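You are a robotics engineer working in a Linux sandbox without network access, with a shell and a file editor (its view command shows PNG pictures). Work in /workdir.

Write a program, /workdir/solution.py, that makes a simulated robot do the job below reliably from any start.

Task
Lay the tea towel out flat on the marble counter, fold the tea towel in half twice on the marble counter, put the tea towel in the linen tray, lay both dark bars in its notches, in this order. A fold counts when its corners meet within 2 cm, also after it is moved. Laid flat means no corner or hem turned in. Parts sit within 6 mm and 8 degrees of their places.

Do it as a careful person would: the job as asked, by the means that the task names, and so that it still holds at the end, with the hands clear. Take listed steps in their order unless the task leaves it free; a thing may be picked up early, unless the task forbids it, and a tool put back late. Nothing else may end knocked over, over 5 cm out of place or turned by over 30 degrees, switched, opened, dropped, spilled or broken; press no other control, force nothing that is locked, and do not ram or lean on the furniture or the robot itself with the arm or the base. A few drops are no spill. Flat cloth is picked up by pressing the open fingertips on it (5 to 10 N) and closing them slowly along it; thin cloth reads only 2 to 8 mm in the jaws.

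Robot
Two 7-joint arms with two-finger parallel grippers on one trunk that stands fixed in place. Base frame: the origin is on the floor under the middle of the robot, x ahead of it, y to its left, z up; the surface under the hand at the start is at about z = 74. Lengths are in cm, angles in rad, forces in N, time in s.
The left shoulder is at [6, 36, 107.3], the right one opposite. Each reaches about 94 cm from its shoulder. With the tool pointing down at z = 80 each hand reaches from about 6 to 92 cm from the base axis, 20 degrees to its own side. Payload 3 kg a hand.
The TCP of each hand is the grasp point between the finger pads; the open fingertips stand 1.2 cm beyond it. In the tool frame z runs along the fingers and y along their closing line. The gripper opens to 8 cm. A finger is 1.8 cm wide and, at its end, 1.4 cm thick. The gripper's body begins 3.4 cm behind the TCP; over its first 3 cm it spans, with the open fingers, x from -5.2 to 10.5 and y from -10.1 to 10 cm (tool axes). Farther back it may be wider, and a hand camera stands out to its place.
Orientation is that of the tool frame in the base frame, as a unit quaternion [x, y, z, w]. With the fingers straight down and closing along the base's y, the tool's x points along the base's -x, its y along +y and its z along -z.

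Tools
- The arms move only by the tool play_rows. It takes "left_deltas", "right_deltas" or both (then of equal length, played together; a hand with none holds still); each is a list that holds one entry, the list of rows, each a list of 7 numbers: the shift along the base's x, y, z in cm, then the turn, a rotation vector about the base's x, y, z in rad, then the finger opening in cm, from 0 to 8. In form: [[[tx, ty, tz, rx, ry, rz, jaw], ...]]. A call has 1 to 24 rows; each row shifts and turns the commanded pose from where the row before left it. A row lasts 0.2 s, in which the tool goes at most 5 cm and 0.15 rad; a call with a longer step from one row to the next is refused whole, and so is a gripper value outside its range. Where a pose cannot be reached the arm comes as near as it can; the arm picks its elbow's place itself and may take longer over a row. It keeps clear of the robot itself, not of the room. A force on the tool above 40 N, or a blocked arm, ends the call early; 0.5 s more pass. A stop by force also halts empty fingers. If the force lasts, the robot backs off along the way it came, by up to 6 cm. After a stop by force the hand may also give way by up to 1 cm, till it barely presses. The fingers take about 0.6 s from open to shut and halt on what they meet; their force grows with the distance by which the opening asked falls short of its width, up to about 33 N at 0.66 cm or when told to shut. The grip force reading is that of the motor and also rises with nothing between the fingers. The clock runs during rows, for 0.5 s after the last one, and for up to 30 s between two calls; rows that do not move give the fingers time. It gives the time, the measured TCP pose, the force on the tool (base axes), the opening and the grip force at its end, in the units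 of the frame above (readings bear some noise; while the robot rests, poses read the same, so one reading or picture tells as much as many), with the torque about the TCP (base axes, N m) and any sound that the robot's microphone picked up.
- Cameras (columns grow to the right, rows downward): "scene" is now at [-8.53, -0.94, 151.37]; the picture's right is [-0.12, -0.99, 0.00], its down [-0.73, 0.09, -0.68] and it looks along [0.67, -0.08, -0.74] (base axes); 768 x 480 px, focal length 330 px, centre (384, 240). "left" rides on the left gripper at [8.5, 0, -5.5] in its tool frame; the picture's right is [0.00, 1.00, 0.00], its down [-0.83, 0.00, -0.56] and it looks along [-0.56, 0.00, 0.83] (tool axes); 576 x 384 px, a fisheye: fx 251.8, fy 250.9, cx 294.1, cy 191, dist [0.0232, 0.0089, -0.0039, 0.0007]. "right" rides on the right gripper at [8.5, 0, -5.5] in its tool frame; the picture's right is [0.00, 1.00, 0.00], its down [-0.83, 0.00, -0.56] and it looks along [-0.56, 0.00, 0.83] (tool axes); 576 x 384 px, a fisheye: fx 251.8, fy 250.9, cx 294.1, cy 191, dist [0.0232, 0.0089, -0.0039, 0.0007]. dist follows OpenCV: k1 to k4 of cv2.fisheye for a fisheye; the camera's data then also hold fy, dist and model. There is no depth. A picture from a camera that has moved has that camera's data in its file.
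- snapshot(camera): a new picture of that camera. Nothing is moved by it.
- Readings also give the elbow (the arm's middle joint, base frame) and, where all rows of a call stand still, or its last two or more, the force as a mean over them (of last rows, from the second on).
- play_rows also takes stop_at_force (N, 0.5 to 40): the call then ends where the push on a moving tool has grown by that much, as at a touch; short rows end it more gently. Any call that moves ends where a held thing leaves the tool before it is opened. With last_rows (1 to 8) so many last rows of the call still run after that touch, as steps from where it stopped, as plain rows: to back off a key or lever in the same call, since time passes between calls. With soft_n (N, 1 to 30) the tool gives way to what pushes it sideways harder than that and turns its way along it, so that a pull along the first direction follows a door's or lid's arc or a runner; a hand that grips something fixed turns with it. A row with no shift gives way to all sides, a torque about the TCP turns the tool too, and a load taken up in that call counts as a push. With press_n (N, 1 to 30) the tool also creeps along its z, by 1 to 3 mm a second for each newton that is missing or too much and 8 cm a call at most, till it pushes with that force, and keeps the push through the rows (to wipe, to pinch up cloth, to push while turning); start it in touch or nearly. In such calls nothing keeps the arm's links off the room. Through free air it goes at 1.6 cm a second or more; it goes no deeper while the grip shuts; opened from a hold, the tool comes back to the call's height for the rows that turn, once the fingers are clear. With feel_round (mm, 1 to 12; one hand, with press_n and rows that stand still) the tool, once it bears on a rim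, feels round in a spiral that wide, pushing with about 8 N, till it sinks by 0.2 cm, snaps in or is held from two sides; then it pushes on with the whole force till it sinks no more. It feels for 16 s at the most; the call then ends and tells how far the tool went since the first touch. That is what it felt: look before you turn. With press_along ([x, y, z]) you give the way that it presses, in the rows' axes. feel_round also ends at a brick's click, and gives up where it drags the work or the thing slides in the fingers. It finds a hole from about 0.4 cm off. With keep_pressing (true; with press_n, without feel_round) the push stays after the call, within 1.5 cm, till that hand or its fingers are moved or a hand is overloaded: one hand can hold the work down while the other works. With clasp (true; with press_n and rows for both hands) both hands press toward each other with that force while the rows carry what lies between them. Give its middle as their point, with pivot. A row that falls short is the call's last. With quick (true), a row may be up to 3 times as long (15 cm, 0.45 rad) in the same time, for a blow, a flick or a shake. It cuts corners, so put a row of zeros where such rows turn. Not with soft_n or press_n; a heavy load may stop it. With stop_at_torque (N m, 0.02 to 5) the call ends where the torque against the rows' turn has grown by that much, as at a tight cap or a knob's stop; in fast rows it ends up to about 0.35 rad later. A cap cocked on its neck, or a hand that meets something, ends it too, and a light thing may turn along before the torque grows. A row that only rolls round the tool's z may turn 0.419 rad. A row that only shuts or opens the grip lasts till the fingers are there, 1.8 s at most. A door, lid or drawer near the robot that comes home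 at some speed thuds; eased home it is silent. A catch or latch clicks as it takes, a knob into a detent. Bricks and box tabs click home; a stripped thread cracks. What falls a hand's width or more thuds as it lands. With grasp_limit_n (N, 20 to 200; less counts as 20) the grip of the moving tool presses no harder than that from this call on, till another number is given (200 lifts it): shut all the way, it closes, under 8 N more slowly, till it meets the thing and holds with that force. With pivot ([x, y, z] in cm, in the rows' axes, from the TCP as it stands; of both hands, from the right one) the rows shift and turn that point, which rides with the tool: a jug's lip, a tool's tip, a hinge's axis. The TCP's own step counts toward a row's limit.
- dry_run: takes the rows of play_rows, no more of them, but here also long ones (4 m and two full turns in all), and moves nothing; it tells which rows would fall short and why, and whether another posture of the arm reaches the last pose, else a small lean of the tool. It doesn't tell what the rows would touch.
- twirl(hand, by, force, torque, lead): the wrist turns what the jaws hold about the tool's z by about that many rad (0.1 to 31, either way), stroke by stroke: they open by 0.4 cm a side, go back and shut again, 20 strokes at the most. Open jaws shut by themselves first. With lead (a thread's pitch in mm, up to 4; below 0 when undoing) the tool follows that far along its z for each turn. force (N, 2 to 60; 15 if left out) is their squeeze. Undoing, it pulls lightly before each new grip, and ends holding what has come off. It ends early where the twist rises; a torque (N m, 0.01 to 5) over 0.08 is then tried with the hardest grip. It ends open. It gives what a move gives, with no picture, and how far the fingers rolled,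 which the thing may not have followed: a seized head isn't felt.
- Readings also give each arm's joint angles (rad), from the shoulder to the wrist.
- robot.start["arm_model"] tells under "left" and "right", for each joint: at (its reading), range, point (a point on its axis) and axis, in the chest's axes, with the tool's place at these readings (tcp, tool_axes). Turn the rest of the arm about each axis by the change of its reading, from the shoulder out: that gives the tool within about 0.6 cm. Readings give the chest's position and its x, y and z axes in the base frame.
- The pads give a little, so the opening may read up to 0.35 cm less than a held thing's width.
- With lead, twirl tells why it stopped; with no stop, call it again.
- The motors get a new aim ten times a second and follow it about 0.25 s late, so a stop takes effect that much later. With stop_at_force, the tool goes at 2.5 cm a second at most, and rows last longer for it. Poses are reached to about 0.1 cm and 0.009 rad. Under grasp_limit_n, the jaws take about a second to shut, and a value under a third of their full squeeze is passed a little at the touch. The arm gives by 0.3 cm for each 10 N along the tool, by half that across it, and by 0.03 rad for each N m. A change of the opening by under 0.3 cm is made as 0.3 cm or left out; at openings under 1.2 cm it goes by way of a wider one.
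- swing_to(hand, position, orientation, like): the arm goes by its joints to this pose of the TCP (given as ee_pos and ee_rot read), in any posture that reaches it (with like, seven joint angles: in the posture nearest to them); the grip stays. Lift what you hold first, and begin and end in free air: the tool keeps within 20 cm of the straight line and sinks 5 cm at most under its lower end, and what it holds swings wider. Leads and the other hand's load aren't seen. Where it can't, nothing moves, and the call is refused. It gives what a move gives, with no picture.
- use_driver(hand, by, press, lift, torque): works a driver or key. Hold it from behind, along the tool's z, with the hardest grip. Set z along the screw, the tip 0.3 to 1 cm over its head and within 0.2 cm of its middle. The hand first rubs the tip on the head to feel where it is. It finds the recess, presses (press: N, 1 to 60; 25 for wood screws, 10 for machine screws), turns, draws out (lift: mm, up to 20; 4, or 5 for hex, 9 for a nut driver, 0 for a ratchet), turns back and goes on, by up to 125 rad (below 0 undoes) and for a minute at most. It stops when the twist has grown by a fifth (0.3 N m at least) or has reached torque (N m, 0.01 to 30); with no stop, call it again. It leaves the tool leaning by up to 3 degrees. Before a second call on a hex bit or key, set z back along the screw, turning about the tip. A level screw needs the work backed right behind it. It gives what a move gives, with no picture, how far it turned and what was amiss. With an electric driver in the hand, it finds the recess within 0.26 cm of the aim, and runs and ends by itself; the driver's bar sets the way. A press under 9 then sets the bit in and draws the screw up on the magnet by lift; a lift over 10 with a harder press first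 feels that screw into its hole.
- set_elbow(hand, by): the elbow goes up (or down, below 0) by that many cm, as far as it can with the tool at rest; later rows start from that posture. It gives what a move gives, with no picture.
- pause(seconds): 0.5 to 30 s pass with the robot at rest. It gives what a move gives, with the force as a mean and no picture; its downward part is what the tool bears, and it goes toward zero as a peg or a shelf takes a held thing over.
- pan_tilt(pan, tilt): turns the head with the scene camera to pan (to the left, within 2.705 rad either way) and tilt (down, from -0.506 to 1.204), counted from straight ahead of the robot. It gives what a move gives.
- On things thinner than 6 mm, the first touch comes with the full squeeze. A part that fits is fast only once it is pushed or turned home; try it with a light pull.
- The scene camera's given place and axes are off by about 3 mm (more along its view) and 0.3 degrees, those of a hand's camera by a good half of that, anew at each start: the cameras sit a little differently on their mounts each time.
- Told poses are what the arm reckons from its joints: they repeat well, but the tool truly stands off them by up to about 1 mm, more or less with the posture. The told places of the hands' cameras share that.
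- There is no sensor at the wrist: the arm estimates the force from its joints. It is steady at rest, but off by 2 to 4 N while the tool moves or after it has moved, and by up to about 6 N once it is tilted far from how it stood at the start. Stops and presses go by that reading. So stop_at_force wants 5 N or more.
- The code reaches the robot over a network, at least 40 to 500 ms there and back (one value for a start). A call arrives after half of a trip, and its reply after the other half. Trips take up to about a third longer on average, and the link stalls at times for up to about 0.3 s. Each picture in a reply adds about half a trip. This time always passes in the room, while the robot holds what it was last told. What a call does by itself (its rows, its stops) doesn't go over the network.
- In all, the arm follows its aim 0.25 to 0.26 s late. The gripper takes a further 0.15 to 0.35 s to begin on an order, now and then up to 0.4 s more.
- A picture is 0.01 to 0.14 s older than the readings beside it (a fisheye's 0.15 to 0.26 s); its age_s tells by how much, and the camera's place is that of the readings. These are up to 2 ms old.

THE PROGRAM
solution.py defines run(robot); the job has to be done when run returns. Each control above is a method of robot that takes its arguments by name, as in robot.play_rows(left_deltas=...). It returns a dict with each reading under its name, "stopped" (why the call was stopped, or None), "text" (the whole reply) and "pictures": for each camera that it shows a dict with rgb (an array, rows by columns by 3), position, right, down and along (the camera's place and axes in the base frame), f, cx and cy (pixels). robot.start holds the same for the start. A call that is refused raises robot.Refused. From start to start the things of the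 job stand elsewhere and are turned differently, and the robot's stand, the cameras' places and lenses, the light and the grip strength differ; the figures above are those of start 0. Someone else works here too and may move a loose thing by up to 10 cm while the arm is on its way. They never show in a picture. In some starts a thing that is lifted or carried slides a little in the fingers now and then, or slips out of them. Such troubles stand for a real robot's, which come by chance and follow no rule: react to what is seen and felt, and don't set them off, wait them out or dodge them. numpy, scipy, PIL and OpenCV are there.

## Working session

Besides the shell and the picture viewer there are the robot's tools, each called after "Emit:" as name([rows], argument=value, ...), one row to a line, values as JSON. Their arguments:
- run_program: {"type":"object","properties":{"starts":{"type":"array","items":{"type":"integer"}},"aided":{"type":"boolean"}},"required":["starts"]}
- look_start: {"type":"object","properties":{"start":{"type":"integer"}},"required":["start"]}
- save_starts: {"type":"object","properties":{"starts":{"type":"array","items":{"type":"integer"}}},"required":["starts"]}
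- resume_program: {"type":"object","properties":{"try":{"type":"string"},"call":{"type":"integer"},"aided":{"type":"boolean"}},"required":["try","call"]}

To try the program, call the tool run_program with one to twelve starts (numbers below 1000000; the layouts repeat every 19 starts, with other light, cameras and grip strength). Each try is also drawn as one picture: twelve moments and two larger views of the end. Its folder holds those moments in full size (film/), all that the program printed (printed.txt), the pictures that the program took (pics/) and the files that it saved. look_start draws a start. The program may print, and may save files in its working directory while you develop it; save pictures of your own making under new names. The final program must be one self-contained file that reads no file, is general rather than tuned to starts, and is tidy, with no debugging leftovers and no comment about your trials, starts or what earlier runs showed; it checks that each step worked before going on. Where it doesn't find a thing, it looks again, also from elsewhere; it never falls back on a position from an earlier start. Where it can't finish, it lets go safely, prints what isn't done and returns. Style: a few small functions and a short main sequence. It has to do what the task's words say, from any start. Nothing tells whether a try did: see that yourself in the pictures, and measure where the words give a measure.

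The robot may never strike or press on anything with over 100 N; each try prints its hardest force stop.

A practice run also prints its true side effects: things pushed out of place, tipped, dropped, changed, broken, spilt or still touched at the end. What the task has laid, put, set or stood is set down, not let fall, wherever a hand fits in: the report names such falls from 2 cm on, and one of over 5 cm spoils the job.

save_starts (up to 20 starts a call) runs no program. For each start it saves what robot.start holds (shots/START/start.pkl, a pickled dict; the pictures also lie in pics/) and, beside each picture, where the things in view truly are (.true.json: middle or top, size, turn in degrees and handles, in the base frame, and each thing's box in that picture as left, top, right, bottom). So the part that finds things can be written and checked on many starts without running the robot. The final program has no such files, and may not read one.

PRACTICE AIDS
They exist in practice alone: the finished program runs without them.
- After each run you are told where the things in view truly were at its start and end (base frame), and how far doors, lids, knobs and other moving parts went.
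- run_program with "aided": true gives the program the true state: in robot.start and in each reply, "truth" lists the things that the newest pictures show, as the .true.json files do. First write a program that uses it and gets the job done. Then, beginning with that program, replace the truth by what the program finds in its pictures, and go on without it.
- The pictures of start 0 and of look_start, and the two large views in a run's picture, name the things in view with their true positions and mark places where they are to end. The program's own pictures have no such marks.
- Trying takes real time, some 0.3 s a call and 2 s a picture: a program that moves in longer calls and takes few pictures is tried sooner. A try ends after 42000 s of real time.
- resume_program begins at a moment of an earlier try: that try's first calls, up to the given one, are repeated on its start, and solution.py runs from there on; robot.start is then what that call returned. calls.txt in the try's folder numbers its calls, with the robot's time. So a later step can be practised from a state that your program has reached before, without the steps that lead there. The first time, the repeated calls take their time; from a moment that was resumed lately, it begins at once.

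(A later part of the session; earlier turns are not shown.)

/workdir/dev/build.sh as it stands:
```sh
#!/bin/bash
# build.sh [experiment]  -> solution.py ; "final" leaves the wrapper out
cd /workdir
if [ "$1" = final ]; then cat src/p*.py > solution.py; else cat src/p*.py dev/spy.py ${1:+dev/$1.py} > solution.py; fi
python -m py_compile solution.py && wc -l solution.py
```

```bash
cd /workdir && dev/build.sh final && cmp solution.py old/solution_098.py && echo same && wc solution.py && python dev/regq.py 99 | tail -30; cat dev/m98.py
```

```text
1479 solution.py
same
 1479  9315 70497 solution.py
099.1083 (1,0) |  2.6  2.4 |  0.2  0.3 |  0.1  0.0 | -0.6  0.9 |  0.1  0.1 |  0.9 -1.7 |  1.0  0.3 |  0.0 -0.1 | -1.5 -1.1 |  1.1  1.9 |  1.9
099.1085 (1,0) |  2.0  1.5 |  0.1  0.1 | -0.3 -0.8 |  0.0  0.5 | -0.2  0.0 | -0.4 -0.6 |  0.7 -0.3 | -0.1  0.2 | -0.4  0.1 |  1.5  0.8 |  1.6
099.1087 (1,0) |  2.2  2.2 |  0.2  0.3 | -0.2  0.1 | -0.7  1.4 | -0.1  0.2 |  0.8 -1.0 |  1.6  0.2 |  0.0  0.1 | -0.9 -0.8 |  1.2  1.6 |  1.7
099.1088 (1,0) |  2.0  2.0 |  0.1  0.2 |  0.2 -0.6 | -0.8  1.5 |  0.1 -0.3 |  0.6 -1.2 |  1.7  0.5 | -0.4 -0.1 | -1.1 -0.8 |  1.0  1.8 |  1.9
099.1089 (1,0) |  2.5  2.2 |  0.4  0.1 | -0.1 -0.3 | -0.6  1.4 |  0.0 -0.1 |  0.5 -1.3 |  1.4  0.3 |  0.0  0.0 | -1.0 -0.8 |  1.0  1.4 |  1.5
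099.1091 (1,0) |  2.7  2.1 |  0.3  0.2 | -0.2 -0.2 |  0.1  0.6 | -0.1 -0.1 | -0.4  0.1 |  0.9 -0.2 | -0.2  0.2 |  0.1  0.2 |  1.3  1.2 |  1.8
099.1096 (1,0) |  2.1  1.5 |  0.1 -0.1 | -0.3 -0.6 | -0.8  1.5 |  0.0  0.2 |  0.6 -1.9 |  1.5  0.5 | -0.1  0.1 | -1.6 -0.7 |  1.1  1.7 |  1.8
099.1098 (1,0) |  2.6  2.7 | -0.1  0.4 |  0.1  0.0 | -0.6  1.0 |  0.2  0.1 |  0.1 -1.2 |  1.0  0.3 |  0.0 -0.1 | -0.8 -0.3 |  1.0  1.0 |  1.4
099.1099 (1,0) |  1.9  2.1 |  0.5  0.1 | -0.1  0.2 | -0.6  1.5 | -0.1  0.2 |  0.6 -1.0 |  1.6  0.4 |  0.1  0.0 | -0.7 -1.0 |  1.2  1.6 |  1.7
099.1100 (1,0) |  1.9  2.1 |  0.0  0.4 |  0.3 -0.3 | -0.5  1.2 |  0.3 -0.1 |  0.5 -1.1 |  1.4  0.3 | -0.3 -0.2 | -0.9 -0.7 |  1.2  1.4 |  1.7
099.1101 (1,1) |  0.2  0.2 |  0.0  1.1 | -1.3  0.5 | -0.3 -0.7 | -1.2  0.5 | -1.8  1.3 | -0.4  0.1 |  0.5  1.5 |  1.4  1.6 |  1.0  2.1 |  2.2
skew true | strip fl-nl | fr-nr | swing fl-nl | fr-nr | nl-nr | tray fl-nl | fr-nr | nl-nr | z 2D 3D
              |  2.2  2.1 |  0.2  0.2 | -0.0 -0.2 | -0.5  1.1 |  0.0  0.0 |  0.4 -1.1 |  1.3  0.2 | -0.1  0.0 | -0.9 -0.6 |  1.2  1.5 |  1.7
              |  0.3  0.3 |  0.2  0.1 |  0.2  0.3 |  0.3  0.4 |  0.1  0.2 |  0.4  0.5 |  0.3  0.3 |  0.1  0.1 |  0.5  0.4 |  0.1  0.3 |  0.2
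              |  1.0  0.6 | -0.0  0.2 | -0.0  0.4 |  0.2 -0.5 |  0.0 -0.0 | -0.3  0.3 | -0.6 -0.2 |  0.1  0.1 |  0.2  0.4 | -0.1 -0.2 | -0.1
import numpy as np
from scipy.spatial.distance import pdist
D={583:([[67.2,-29.3,75.4],[68.3,-28.7,75.5],[67.9,-28.5,75.0],[68.1,-29.0,75.7]],(79.2,-37,0),[(85.3,-37),(73.3,-36.9)]),
584:([[62.4,-24.2,75.2],[62.5,-24.6,75.1],[62.3,-24.3,75.0],[63.8,-23.8,76.3]],(73.5,-32,0),[(79.5,-32.1),(67.4,-32)]),
585:([[67.3,-24.4,75.5],[68.3,-23.9,75.1],[68.4,-23.9,74.9],[68.9,-23.8,76.0]],(78.7,-32,0),[(84.7,-32),(72.8,-32)]),
586:([[62.3,-34.7,75.7],[63.3,-33.8,75.1],[63.3,-33.8,74.9],[63.9,-34.2,76.1]],(73.2,-41.9,1),[(79.2,-41.7),(67.2,-42.1)]),
587:([[58.5,-34.2,75.2],[59.5,-33.8,75.1],[59.4,-33.7,74.9],[59.8,-33.8,76.3]],(68.7,-42,0),[(74.8,-41.9),(62.8,-42.1)]),
588:([[62.3,-34.1,75.9],[62.8,-33.8,75.2],[62.9,-33.7,75.0],[62.9,-34.1,76.1]],(73.5,-42,0),[(79.5,-42.1),(67.5,-42)]),
589:([[62.8,-38.7,75.4],[63.6,-38.1,75.5],[63.2,-38.1,74.9],[64.3,-38.4,75.9]],(73.5,-47,0),[(79.5,-46.8),(67.6,-46.9)]),
590:([[52.8,-29.3,75.8],[53.2,-29.2,74.9],[53.2,-29.2,75.1],[53.0,-29.1,75.8]],(63.8,-37,0),[(69.9,-37.4),(57.9,-37.2)]),
591:([[57.5,-34.5,75.7],[57.8,-34.5,75.1],[57.9,-33.9,74.9],[59.1,-34.3,76.0]],(68.5,-42,0),[(74.6,-41.9),(62.6,-42)]),
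592:([[58.3,-38.7,75.8],[57.4,-38.6,74.9],[57.4,-38.8,75.1],[58.6,-38.6,75.4]],(68.5,-47,0),[(74.5,-47),(62.4,-47.1)]),
593:([[57.4,-34.1,75.7],[58.2,-33.4,75.1],[58.4,-33.4,74.9],[58.9,-33.9,76.0]],(68.5,-42,0),[(74.5,-42.1),(62.5,-42.1)]),
596:([[47.2,-43.2,75.3],[48.2,-42.6,75.0],[48.2,-43.0,74.9],[48.4,-43.0,76.0]],(58.6,-52,0),[(64.7,-52),(52.7,-52)])}
for s,(c,t,b) in D.items():
    c=np.array(c); a=np.radians(t[2]); n=np.array(t[:2])+np.outer([6,-6],[np.cos(a),np.sin(a)])
    print(s,'2D %.2f 3D %.2f'%(pdist(c[:,:2]).max(),pdist(c).max()),'bars',np.linalg.norm(n-b,axis=1).round(2))
```

```bash
cd /workdir && sed -n 1,520p solution.py
```

```text
"""Spread a tea towel, fold it twice, put it in the linen tray and lay two bars across it.

Lengths are in cm and angles in degrees, in the robot's base frame.
"""
from collections import namedtuple
from contextlib import suppress
from itertools import product, takewhile

import cv2
import numpy as np
from scipy import ndimage
from scipy.optimize import least_squares, minimize
from scipy.spatial.distance import pdist
from scipy.spatial.transform import Rotation

TOP = 74.0                      # height of the counter
TOUCH = 75.4                    # TCP height with the fingertips on cloth
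LONG, SHORT = 45.0, 35.0        # the towel's sides
STRIPE = 1.765                  # width of its stripes
PUSH, LIGHT = 10, 4             # N with which the fingertips bear on cloth to move it, and to stroke it
CLEAR = 0.10                    # the worst misfit of a corner that lies open
INSET = 1.7                     # a corner is pinched this far along its hem
SPAN = 41.2                     # between the hands when they hold a long hem taut
SKEW = (1.9, 0.0)               # of the spread towel, with which its layers come out even, for either face up
CREEP = 0.35                    # how far the upper layers creep inward when the folded towel is carried
DROP = 16.2                     # from a hand that holds the first fold to the hems
DIAGONAL = 38                   # angle between its diagonal and its long sides
TRAY = (28.0, 22.8)             # outer size of the tray
WALL = 11.0                     # how far its notched walls stand from its middle
RIM, END_WALL = 78.6, 76.8      # heights of its notched walls and of its end walls
NOTCH, NOTCH_FLOOR = 6.0, 77.3  # how far the notches lie from its middle, and their height
BAR = (24.4, 1.6)               # length and thickness of a bar
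GRIP_HEIGHT = 1.5               # of the TCP over a held bar's underside
TRIES, ROUNDS = 8, 28           # fresh starts with the towel, and rounds of looking and acting in a step
PATIENCE = 3000                 # seconds after which the towel is given up
NEAREST, FARTHEST = 38.0, 88.0  # the hands move freely only between these values of x
CRAMPED, REACH = 40.0, 76.0     # and pinch well only between these distances from their shoulders
HANDS = ("left", "right")
SIDE = {"left": 1, "right": -1}
SHOULDER = {"left": np.array([6, 36, 107.3]), "right": np.array([6, -36, 107.3])}
MID_YAW = {"left": -65, "right": 35}    # the middle of each wrist's turning range
POSTURE = [0, 0, 0, 2.3, 0, 1, 0]       # joint angles with the elbow up
DOWN = Rotation.from_quat([0, 1, 0, 0])


class Trouble(Exception):
    """A step did not work out."""


def unit(v):
    return np.asarray(v, float) / np.linalg.norm(v)


def way(angle):
    return np.array([np.cos(np.radians(angle)), np.sin(np.radians(angle))])


def heading(v):
    return np.degrees(np.arctan2(v[1], v[0]))


def left_of(v):
    return np.array([-v[1], v[0]])
# ---------------------------------------------------------------- seeing

def project(pic, points):
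    """Pixel columns and rows of base-frame points."""
    d = points - np.asarray(pic["position"])
    x, y, z = d @ pic["right"], d @ pic["down"], d @ pic["along"]
    r = np.maximum(np.hypot(x, y), 1e-9)
    t = np.arctan2(r, z)
    if "dist" in pic:
        t = t * (1 + sum(k * t ** (2 * i + 2) for i, k in enumerate(pic["dist"])))
    else:
        t = np.tan(np.minimum(t, 1.5))
    return pic["cx"] + pic["f"] * t * x / r, pic["cy"] + pic.get("fy", pic["f"]) * t * y / r


def marble_white(rgb):
    """The log colour of the marble: the brightest large part of a picture."""
    rgb = cv2.blur(rgb.astype("f"), (5, 5))[:260].reshape(-1, 3)
    rgb = rgb[rgb.max(1) < 250]
    least = rgb.min(1)
    return np.log(np.median(rgb[least > np.percentile(least, 88)], 0) + 2)


def balanced(pic, white):
    """The picture with its log colours against the marble's."""
    return {**pic, "log": (np.log(cv2.GaussianBlur(pic["rgb"].astype("f"), (0, 0), 0.6) + 2) - white).astype("f")}


def colours(pic, points):
    """Brightness, redness and yellowness at a grid of points, and which of them are in view."""
    u, v = project(pic, points)
    r, g, b = np.moveaxis(cv2.remap(pic["log"], u.astype("f"), v.astype("f"), cv2.INTER_LINEAR), -1, 0)
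    rows, cols = pic["log"].shape[:2]
    seen = (u > 1) & (u < cols - 2) & (v > 1) & (v < rows - 2)
    if "dist" in pic:
        seen &= (np.hypot(u - pic["cx"], v - pic["cy"]) < 280) & (v < 325)
    return g, r - g, g - b, seen


class Plan:
    """A picture laid out on a level plane, with rows along x and columns along y."""

    def __init__(self, pic, low, high, z=TOP + 0.1, res=5):
        self.low, self.res = np.array(low, float), res
        self.x, self.y = np.meshgrid(*[np.arange(a, b, 1 / res) for a, b in zip(low, high)], indexing="ij")
        points = np.stack([self.x, self.y, np.full_like(self.x, z)], -1)
        self.light, self.red, self.yellow, self.seen = colours(pic, points)

    def at(self, image, points):
        return ndimage.map_coordinates(image, ((points - self.low) * self.res).T, order=1, mode="nearest")

    def points(self, mask):
        return np.stack([self.x[mask], self.y[mask]], -1)

    def grown(self, mask, width):
        n = int(width * self.res) | 1
        return cv2.dilate(mask.astype("u1"), cv2.getStructuringElement(cv2.MORPH_ELLIPSE, (n, n))) > 0

    def opened(self, mask, width):
        return self.grown(~self.grown(~mask, width), width)

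    def closed(self, mask, width):
        return ~self.opened(~mask, width)


def largest(mask):
    labels, count = ndimage.label(mask)
    return labels == 1 + np.argmax(np.bincount(labels.ravel(), minlength=2)[1:]) if count else mask


class Cloth(Plan):
    """A plan of the towel: tone runs from 0 (no cloth) to 1 (red check), mask is its outline."""

    def __init__(self, pic, counter, z=TOP + 0.1):
        super().__init__(pic, (counter.front - 10, counter.left - 110), (counter.front + 50, counter.left + 6), z)
        beside = (self.x < counter.front + 0.3) | (self.y > counter.left - 0.3)
        checks = self.opened((self.red > 0.55) & (self.yellow < 0.25) & self.seen & ~beside, 0.5)
        near = self.grown(largest(self.grown(checks, 5)), 4.5)
        tint = self.red + 0.8 * self.yellow
        marble = (self.seen & ~near & ~beside & (np.abs(tint) < 0.15) & (self.light > -1.2)).astype("f")
        spread = lambda image: cv2.GaussianBlur(image, (0, 0), 4 * self.res)
        tint = tint - spread(tint * marble) / (spread(marble) + 1e-4)
        self.tone = (np.log1p(np.clip(tint, 0, 1) / 0.1) / np.log1p(10)).astype("f")
        dull = self.light + self.red < np.where(beside, -0.5, -1.0)
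        other = ((self.yellow > np.where(beside, 0.14, 0.2)) | dull) & (self.red < 0.7)
        self.tone[~self.seen | ~near | self.opened(other, 0.3)] = 0
        body = self.opened((self.tone > 0.36) & (self.red > self.yellow) & ~beside, 0.5)
        self.mask = ndimage.binary_fill_holes(largest(self.opened(self.closed(body, 2.4), 1.0)))


def check_pattern(p, q, reds, firsts=(1.32, 1.615)):
    """The tone at p along the long hem and q along the short hem from a corner.

    reds tells for both hems whether the first stripe across them is a red one.
    """
    a, b = [0.5 + (0.5 - red) * np.tanh(2.7 * np.sin(np.pi * (np.maximum(s, 0.5) - first) / STRIPE))
            for s, red, first in zip((p, q), reds, firsts)]
    inside = (1 + np.tanh(p / 0.2)) * (1 + np.tanh(q / 0.2)) / 4
    return inside * np.minimum(0.22 + 0.3 * (a + b) + 0.4 * a * b, 1)


def corner_weight(p, q):
    """How much each spot round a corner counts: most of all the bare marble next to it."""
    edge = np.minimum(p, q)
    weight = (edge > -2) * (np.maximum(p, q) < 5.2) * np.exp(-(p * p + q * q) / 25) * np.where(edge < -0.3, 2, 1)
    return weight / weight.sum()


Corner = namedtuple("Corner", "at long short misfit")


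def fit_corner(cloth, at, long, short, reds):
    """Refine a corner's place and the directions of its hems against the check pattern."""
    p, q = np.mgrid[-1.9:5.2:0.25, -1.9:5.2:0.25].reshape(2, -1)
    model, weight = check_pattern(p, q, reds), corner_weight(p, q)
    spots = lambda s: s[:2] + np.outer(p, s[2:4]) + np.outer(q, s[4:])

    def residual(s):
        error = cloth.at(cloth.tone, spots(s)) - model
        stretch = [np.hypot(*s[2:4]) - 1, np.hypot(*s[4:]) - 1, 0.15 * s[2:4] @ s[4:]]
        return np.r_[np.sqrt(weight) * (error - np.clip(weight @ error, -0.1, 0.1)), 0.3 * np.array(stretch)]

    s = least_squares(residual, np.r_[at, long, short], x_scale=[1, 1, .2, .2, .2, .2], max_nfev=25).x
    unseen = weight @ (1 - cloth.at(cloth.seen.astype("f"), spots(s)))
    return Corner(s[:2], unit(s[2:4]), unit(s[4:]), np.linalg.norm(residual(s)) + 0.3 * unseen)


def find_corners(cloth, limit):
    """The towel's corners that lie open on the marble, the clearest first."""
    offsets = np.moveaxis(np.mgrid[-7:7.01:2 / cloth.res, -7:7.01:2 / cloth.res], 0, -1)
    small = cv2.GaussianBlur(cloth.tone, (0, 0), 1)[::2, ::2]
    blur = lambda image, kernel: cv2.filter2D(image, -1, kernel.astype("f"), borderType=cv2.BORDER_CONSTANT)
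    hems = [np.array([way(a), way(a + span)]) for a in range(0, 360, 10) for span in (78, 98)]
    fits = []
    for reds in product((0, 1), repeat=2):
        errors = []
        for hem in hems:
            p, q = np.moveaxis(offsets @ np.linalg.inv(hem), -1, 0)
            model, weight = check_pattern(p, q, reds, (1.47, 1.47)), corner_weight(p, q)
            errors.append(blur(small ** 2, weight) - 2 * blur(small, weight * model) + (weight * model ** 2).sum())
        error, best = np.min(errors, 0), np.argmin(errors, 0)
        dips = np.argwhere((error == ndimage.minimum_filter(error, 5)) & (error < 0.035))
        for dip in sorted(dips, key=lambda d: error[tuple(d)])[:4]:
            at, (u, v) = cloth.low + dip * 2 / cloth.res, hems[best[tuple(dip)]]
            fits += [fit_corner(cloth, at, u, v, reds), fit_corner(cloth, at, v, u, reds[::-1])]
    corners = []
    for fit in sorted(fits, key=lambda c: c.misfit):
        if fit.misfit < limit and all(np.linalg.norm(fit.at - c.at) > 4 for c in corners):
            corners.append(fit)
    return corners


def lies_on_top(cloth, corner):
    """Whether the checks run on unbroken along a corner's long hem, as they do where no other layer covers it."""
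    def follow(reds):
        shape, misfits = np.r_[corner.at, corner.long, corner.short, np.zeros(4)], []
        for reach in range(6, 19, 3):
            p, q = np.mgrid[0.3:reach:0.3, 0.3:5:0.3].reshape(2, -1)
            model, basis = check_pattern(p, q, reds), np.c_[p ** 0, p, q, p * p / 100, p * q / 100]

            def residual(s):
                error = cloth.at(cloth.tone, basis @ s.reshape(5, 2)) - model
                stretch = np.array([np.hypot(*s[2:4]), np.hypot(*s[4:6])]) - 1
                return np.r_[(error - error.mean()) / np.sqrt(p.size), 0.3 * stretch, 0.02 * s[6:]]

            shape = least_squares(residual, shape, x_scale=[1, 1, .1, .1, .2, .2, 1, 1, 1, 1], max_nfev=15).x
            misfits.append(np.linalg.norm(residual(shape)))
        return misfits

    return min(map(follow, product((0, 1), repeat=2)))[-1] < 0.115


def tip_of(cloth, outward):
    """The middle of the towel 3 cm short of its farthest point in a direction, and the area of its last 5 cm."""
    points = cloth.points(cloth.opened(cloth.mask, 2))
    depth = (points @ outward).max() - points @ outward
    band = points[np.abs(depth - 3) < 1]
    aside = np.abs((band - points[depth.argmin()]) @ left_of(outward))
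    return band[aside < aside.min() + 6].mean(0), (depth < 5).sum() / cloth.res ** 2


def outermost(cloth):
    """How far the folded towel's layers reach toward the robot and to the right, at that corner."""
    points = cloth.points(cloth.mask)
    return np.percentile(points[np.linalg.norm(points - points[points.sum(1).argmin()], axis=1) < 6], 1, axis=0)


def outline(cloth, beyond=0.0):
    """The towel's corners, from straight lines along its four sides where they lie past x = beyond."""
    body = cloth.closed(cloth.mask, 6)
    rim = cloth.points(body & cloth.grown(~body, 0.6))
    box, lines = cv2.boxPoints(cv2.minAreaRect(rim.astype("f"))), []
    for a, b in zip(box, np.roll(box, -1, 0)):
        along, across = ((rim - (a + b) / 2) @ v for v in (unit(b - a), left_of(unit(b - a))))
        side = rim[(np.abs(along) < np.linalg.norm(b - a) / 2 - 2) & (np.abs(across) < 3.5) & (rim[:, 0] > beyond)]
        if len(side) < 10:
            raise Trouble("the towel is out of shape")
        u, v, x, y = cv2.fitLine(side.astype("f"), cv2.DIST_L1, 0, 0.01, 0.001).ravel()
        lines.append([-v, u, v * x - u * y])
    meets = np.cross(lines, np.roll(lines, 1, 0)).astype(float)
    return meets[:, :2] / meets[:, 2:]


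def in_order(quad, ahead):
    """A quadrangle's near left, near right, far right and far left corner, as seen looking along ahead."""
    ways = np.array([way(heading(ahead) + turn) for turn in (135, -135, -45, 45)])
    return quad[np.argmax(ways @ np.array([unit(corner - quad.mean(0)) for corner in quad]).T, 1)]


def sides(quad):
    return np.linalg.norm(quad - np.roll(quad, -1, 0), axis=1)


def check_size(quad, length, width, slack):
    if (np.abs(sides(quad) - [length, width] * 2).reshape(2, 2) > slack).any():
        raise Trouble("the towel is out of shape")
    return quad


Sheet = namedtuple("Sheet", "at misfit flaw reds")


def whole_pattern(p, q, reds):
    """The tone at p along the towel's length and q along its width from its middle."""
    a, b = [0.5 + (0.5 - red) * np.tanh(2.7 * np.sin(np.pi * s / STRIPE)) for s, red in zip((p, q), reds)]
    inside = (1 + np.tanh((LONG / 2 - np.abs(p)) / 0.2)) * (1 + np.tanh((SHORT / 2 - np.abs(q)) / 0.2)) / 4
    return inside * np.minimum(0.22 + 0.3 * (a + b) + 0.4 * a * b, 1)


def fit_checks(cloth, guess, p, q, reds=None, front=0.0, back=np.inf):
    """Bend a grid of the towel's check pattern, from guessed places, on to the cloth between two values of x.

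    The result gives the places of the pattern's points, the mean and the worst misfit, and which stripes are red.
    """
    terms = lambda p, q: np.polynomial.legendre.legvander2d(np.divide(p, LONG / 2), np.divide(q, SHORT / 2), (6, 5))
    basis, orders = terms(p, q).reshape(p.size, -1), np.add.outer(range(7), range(6)).ravel()

    def refine(shape, reds, order, blur):
        tone = cv2.GaussianBlur(cloth.tone, (0, 0), blur * cloth.res)
        model = ndimage.gaussian_filter(whole_pattern(p, q, reds), blur / 0.4).ravel()
        slopes = np.gradient(tone, 1 / cloth.res)
        stiffness = np.tile(np.where(orders > order, 1e6, 1 + orders ** 2 / 4), 2)
        for _ in range(12):
            spots = basis @ shape
            on_top = spots[:, 0] > front
            error = (model - cloth.at(tone, spots)) * on_top
            slope = np.hstack([basis * (cloth.at(s, spots) * on_top)[:, None] for s in slopes])
            shape = shape + np.linalg.solve(slope.T @ slope + np.diag(stiffness), slope.T @ error).reshape(2, -1).T
        return error.std(), shape, reds, (error * (spots[:, 0] < back)).reshape(p.shape)

    start = np.linalg.lstsq(basis, guess(p.ravel(), q.ravel()), rcond=None)[0]
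    fit = min((refine(start, these, 2, 0.5) for these in ([reds] if reds else product((0, 1), repeat=2))),
              key=lambda f: f[0])
    for order, blur in ((4, 0.5), (11, 0.2)):
        fit = refine(fit[1], fit[2], order, blur)
    misfit, shape, reds, error = fit
    flaw = np.sqrt(ndimage.gaussian_filter(error ** 2, 1.5).max())
    return Sheet(lambda p, q: (terms(p, q) @ shape).squeeze(), misfit, flaw, reds)


def even(middle, ways):
    """The places of a pattern that lies evenly, with the towel's middle at a place and p and q along two ways."""
    return lambda p, q: middle + np.c_[p, q] @ np.array(ways)


def fit_sheet(cloth, site):
    """The pattern of the spread towel, with p to the left and q to the back; a far hem with no room may be uneven."""
    quad = check_size(in_order(outline(cloth), way(0)), LONG, SHORT, 7)
    back, room = lengthwise(quad), site.back - site.front - SHORT + 1.5
    guess = even(np.average(quad, 0, (1, 1, 3, 3)) - SHORT / 4 * back, [(quad[3] - quad[2]) / LONG, back])
    return fit_checks(cloth, guess, *np.mgrid[-23.2:23.3:0.4, -18.2:18.3:0.4], None,
                      site.front + 0.6, site.back + 2 * room)


def fit_end(cloth, sheet, side):
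    """The pattern along the spread towel's left (1) or right (-1) hem, refined in a close picture."""
    p, q = np.mgrid[13:23.3:0.4, -12:12.1:0.4]
    return fit_checks(cloth, sheet.at, side * p, q, sheet.reds)


def lengthwise(quad):
    """The way from a quadrangle's near side to its far one."""
    return unit(quad[2:].sum(0) - quad[:2].sum(0))


def fit_pack(cloth, quad):
    """The pattern of the twice folded towel's top layer, with p and q toward its near left corner."""
    ways = np.array([-lengthwise(quad), left_of(lengthwise(quad))])
    return fit_checks(cloth, even(quad.mean(0) - (LONG / 4, SHORT / 4) @ ways, ways), *np.mgrid[2:21.7:0.4, 2:16.5:0.4])


def fit_top(cloth, reds, outer):
    """The pattern of the twice folded towel's top layer, next to the outermost point of its open corner."""
    guess = even(outer + (SHORT / 2 + 0.4, LONG / 2 + 0.6), [way(-90), way(180)])
    return fit_checks(cloth, guess, *np.mgrid[13:22:0.4, 9:17:0.4], reds)


def fit_flap(cloth, reds):
    """The pattern of the once folded towel's top layer."""
    quad = check_size(in_order(outline(cloth), way(0)), LONG, SHORT / 2, 4)
    guess = even(quad[2:].mean(0), [unit(quad[3] - quad[2]), lengthwise(quad)])
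    return fit_checks(cloth, guess, *np.mgrid[-21.7:21.8:0.4, -15.5:-3:0.4], reds)


def inset_corners(inset):
    """The p and q of the near left, near right, far right and far left corner, so far inside of both hems."""
    return np.array([1, -1, -1, 1]) * (LONG / 2 - inset), np.array([-1, -1, 1, 1]) * (SHORT / 2 - inset)


def sheet_corners(sheet, inset=0.0):
    return sheet.at(*inset_corners(inset))


def skew(sheet):
    """How far the far hem lies to the left of the near one."""
    near_left, near_right, far_right, far_left = sheet_corners(sheet)
    excess = np.linalg.norm(near_right - far_left) - np.linalg.norm(near_left - far_right)
    return excess * np.hypot(LONG, SHORT) / LONG / 2


def lacking_skew(sheet):
    """How much farther left the far hem belongs; the weave leans one way, and the stripes tell which face is up."""
    return SKEW[sheet.reds[0] == sheet.reds[1]] - skew(sheet)


def unevenness(cloth, sheet, front, waves):
    """The worst sign of a crease, a turned-in corner or a turned-in hem: below 1 on a towel that lies flat.

    Each gentle wave that it is known to have may shorten its sides.
    """
    quad, tips = sheet_corners(sheet), 1.6 * sheet_corners(sheet, 3) - 0.6 * sheet_corners(sheet, 7)
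    blunt = 6 * np.sqrt(2) - np.linalg.norm(quad - sheet_corners(sheet, 6), axis=1)
    bare = (1 - cloth.at(cloth.tone, tips) / whole_pattern(*inset_corners(0.6), sheet.reds)) * (tips[:, 0] > front)
    return max(sheet.flaw / 0.26, *blunt / 0.85, *bare / 0.7, *([LONG, SHORT] * 2 - sides(quad) - 0.8 * waves))
Counter = namedtuple("Counter", "front left")
Pose = namedtuple("Pose", "at angle")


def commonest(values, within=0.7):
    """The value round which most of the values gather."""
    values = np.asarray(values)
    close = np.abs(values[:, None] - values) < within
    return float(np.median(values[close[close.sum(1).argmax()]]))


def find_counter(pic):
    """The front and left edges of the marble."""
    plan = Plan(pic, (20, -80), (100, 80), TOP, res=4)
    pale = (np.abs(plan.red) < 0.13) & (np.abs(plan.yellow) < 0.1) & (plan.light > -0.85) & plan.seen
    towel = (plan.red > 0.1) & (plan.yellow < 0.2) & (plan.light + plan.red > -0.6)
    marble = largest(plan.opened(plan.closed(pale | towel, 0.8), 4))
    if marble.sum() < 1200 * plan.res ** 2:
        return None
    front = commonest(plan.x[marble.argmax(0), 0][marble.any(0)])
    rows = marble.any(1) & (plan.x[:, 0] < front + 30)
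    return Counter(front, commonest(plan.y[0, -1 - marble[:, ::-1].argmax(1)][rows]))


def find_card(pics, counter):
    """Points along the foot of the printed card at the back, from the plane in which two views of its print agree."""
    across, up = np.meshgrid(np.arange(-40, 40, 0.7), np.arange(0, 18, 0.7))

    def card(s):
        foot = np.array([s[0], counter.left - 45]) + across[..., None] * way(90 + s[1])
        return np.dstack([foot + (up * np.sin(np.radians(s[2])))[..., None] * way(s[1]),
                          TOP + up * np.cos(np.radians(s[2]))])

    def prints(s):
        views = [colours({**pic, "log": pic["log"][:250]}, card(s)) for pic in pics]
        return [np.clip(-red - yellow - 0.2, 0, 0.4) * views[0][3] * views[1][3] for _, red, yellow, _ in views]

    def discord(s):
        a, b = prints(s)
        return -(a * b).sum() / np.sqrt((a * a).sum() * (b * b).sum() + 1)

    guess = min(product(counter.front + np.arange(28, 56, 1.5), range(-24, 25, 6), (10, 25)), key=discord)
    best = minimize(discord, guess, method="Nelder-Mead", options={"initial_simplex": guess + np.eye(4, 3) * (1, 4, 6)})
    if best.fun > -0.6:
        return []
    printed = across[np.minimum(*prints(best.x)) > 0.1]
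    return card(best.x)[0, (across[0] > printed.min() - 5) & (across[0] < printed.max() + 5), :2]


def ramp(value, zero, one):
    return np.clip((value - zero) / (one - zero), 0, 1)


def like_tray(light, red, yellow):
    return ramp(yellow, 0.03, 0.25) * ramp(red, -0.1, 0.05)


def like_bar(light, red, yellow):
    return ramp(red, 0.04, 0.16) * ramp(red, 0.6, 0.45) * ramp(red - yellow, -0.02, 0.04) * ramp(light + red, -0.15, -0.3)


def like_bar_on_towel(light, red, yellow):
    return like_bar(light, red, yellow) * ramp(yellow, 0.1, 0.18) * ramp(red - yellow, 0.25, 0.17)


def outside(points, oblong, size):
    """How far points lie outside an oblong of the given pose and size."""
    return np.maximum(*[np.abs((points - oblong.at) @ way(oblong.angle + 90 * k)) - size[k] / 2 for k in (0, 1)])


Box = namedtuple("Box", "size bottom end_top side_top likeness")
TRAY_BOX = Box(TRAY, TOP, END_WALL, RIM, like_tray)


def bar_box(bottom, likeness=like_bar):
    return Box(BAR, bottom, bottom + BAR[1], bottom + BAR[1], likeness)


def fit_box(pic, box, rough):
    """The exact pose of an oblong thing, from its outline against the background, or None."""
    along, out = np.meshgrid(np.linspace(-0.4, 0.4, 31), np.arange(-0.55, 0.6, 0.1))
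    camera = [(pic["position"][:2] - rough.at) @ way(rough.angle + turn) for turn in (0, 90)]
    strips = []
    for axis, sign in product((0, 1), (-1, 1)):
        z = box.bottom if sign * camera[axis] > box.size[axis] / 2 else (box.end_top, box.side_top)[axis]
        level = [sign * (box.size[axis] / 2 + out), along * box.size[1 - axis]]
        strips.append(np.dstack([level[axis], level[1 - axis], np.full_like(out, z)]))
    spots, inside = np.vstack(strips), np.vstack([0.5 - 0.5 * np.tanh(out / 0.15)] * 4)

    def misfit(s):
        points = spots @ Rotation.from_euler("z", s[2], degrees=True).as_matrix().T + [s[0], s[1], 0]
        return np.abs(box.likeness(*colours(pic, points)[:3]) - inside).mean()

    steps = np.arange(-1.6, 1.7, 0.4)
    guess = min((np.r_[rough.at, rough.angle] + d for d in product(steps, steps, (-2, 0, 2))), key=misfit)
    best = minimize(misfit, guess, method="Nelder-Mead", options={"initial_simplex": guess + np.eye(4, 3) * (.3, .3, 1)})
    return Pose(best.x[:2], best.x[2]) if best.fun < 0.3 else None


def find_boxes(pic, counter, box):
    """The poses of all oblong things of one kind on the right of the counter, the clearest first."""
    plan = Plan(pic, (counter.front - 4, counter.left - 125), (counter.front + 60, counter.left - 35),
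                (box.bottom + box.side_top) / 2, res=3)
    alike = (box.likeness(plan.light, plan.red, plan.yellow) * plan.seen * (plan.x > counter.front + 0.2)).astype("f")
    offsets = np.moveaxis(np.mgrid[-20:20.01:1 / plan.res, -20:20.01:1 / plan.res], 0, -1)
    angles, scores = np.arange(-45, 135, 3), []
    for out in (outside(offsets, Pose(0, angle), box.size) for angle in angles):
        core, flank = np.abs(out + 0.8) < 0.7, np.abs(out - 1) < 0.4
        scores.append(cv2.filter2D(alike, -1, (core / core.sum() - 0.6 * flank / flank.sum()).astype("f")))
    score, poses = np.max(scores, 0), []
    while score.max() > 0.5:
        i, j = np.unravel_index(score.argmax(), score.shape)
        rough = Pose(np.array([plan.x[i, j], plan.y[i, j]]), angles[np.argmax([s[i, j] for s in scores])])
        score[outside(np.dstack([plan.x, plan.y]), rough, np.add(box.size, (8, 0))) < 1] = 0
        poses.append(fit_box(pic, box, rough))
    return [found for found in poses if found]


def find_raised_bars(pic, counter, bottom):
    """The poses of bars that lie at a height, whether they shine or stand out little from the towel."""
    return (bar for likeness in (like_bar_on_towel, like_bar)
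            for bar in find_boxes(pic, counter, bar_box(bottom, likeness)))
```

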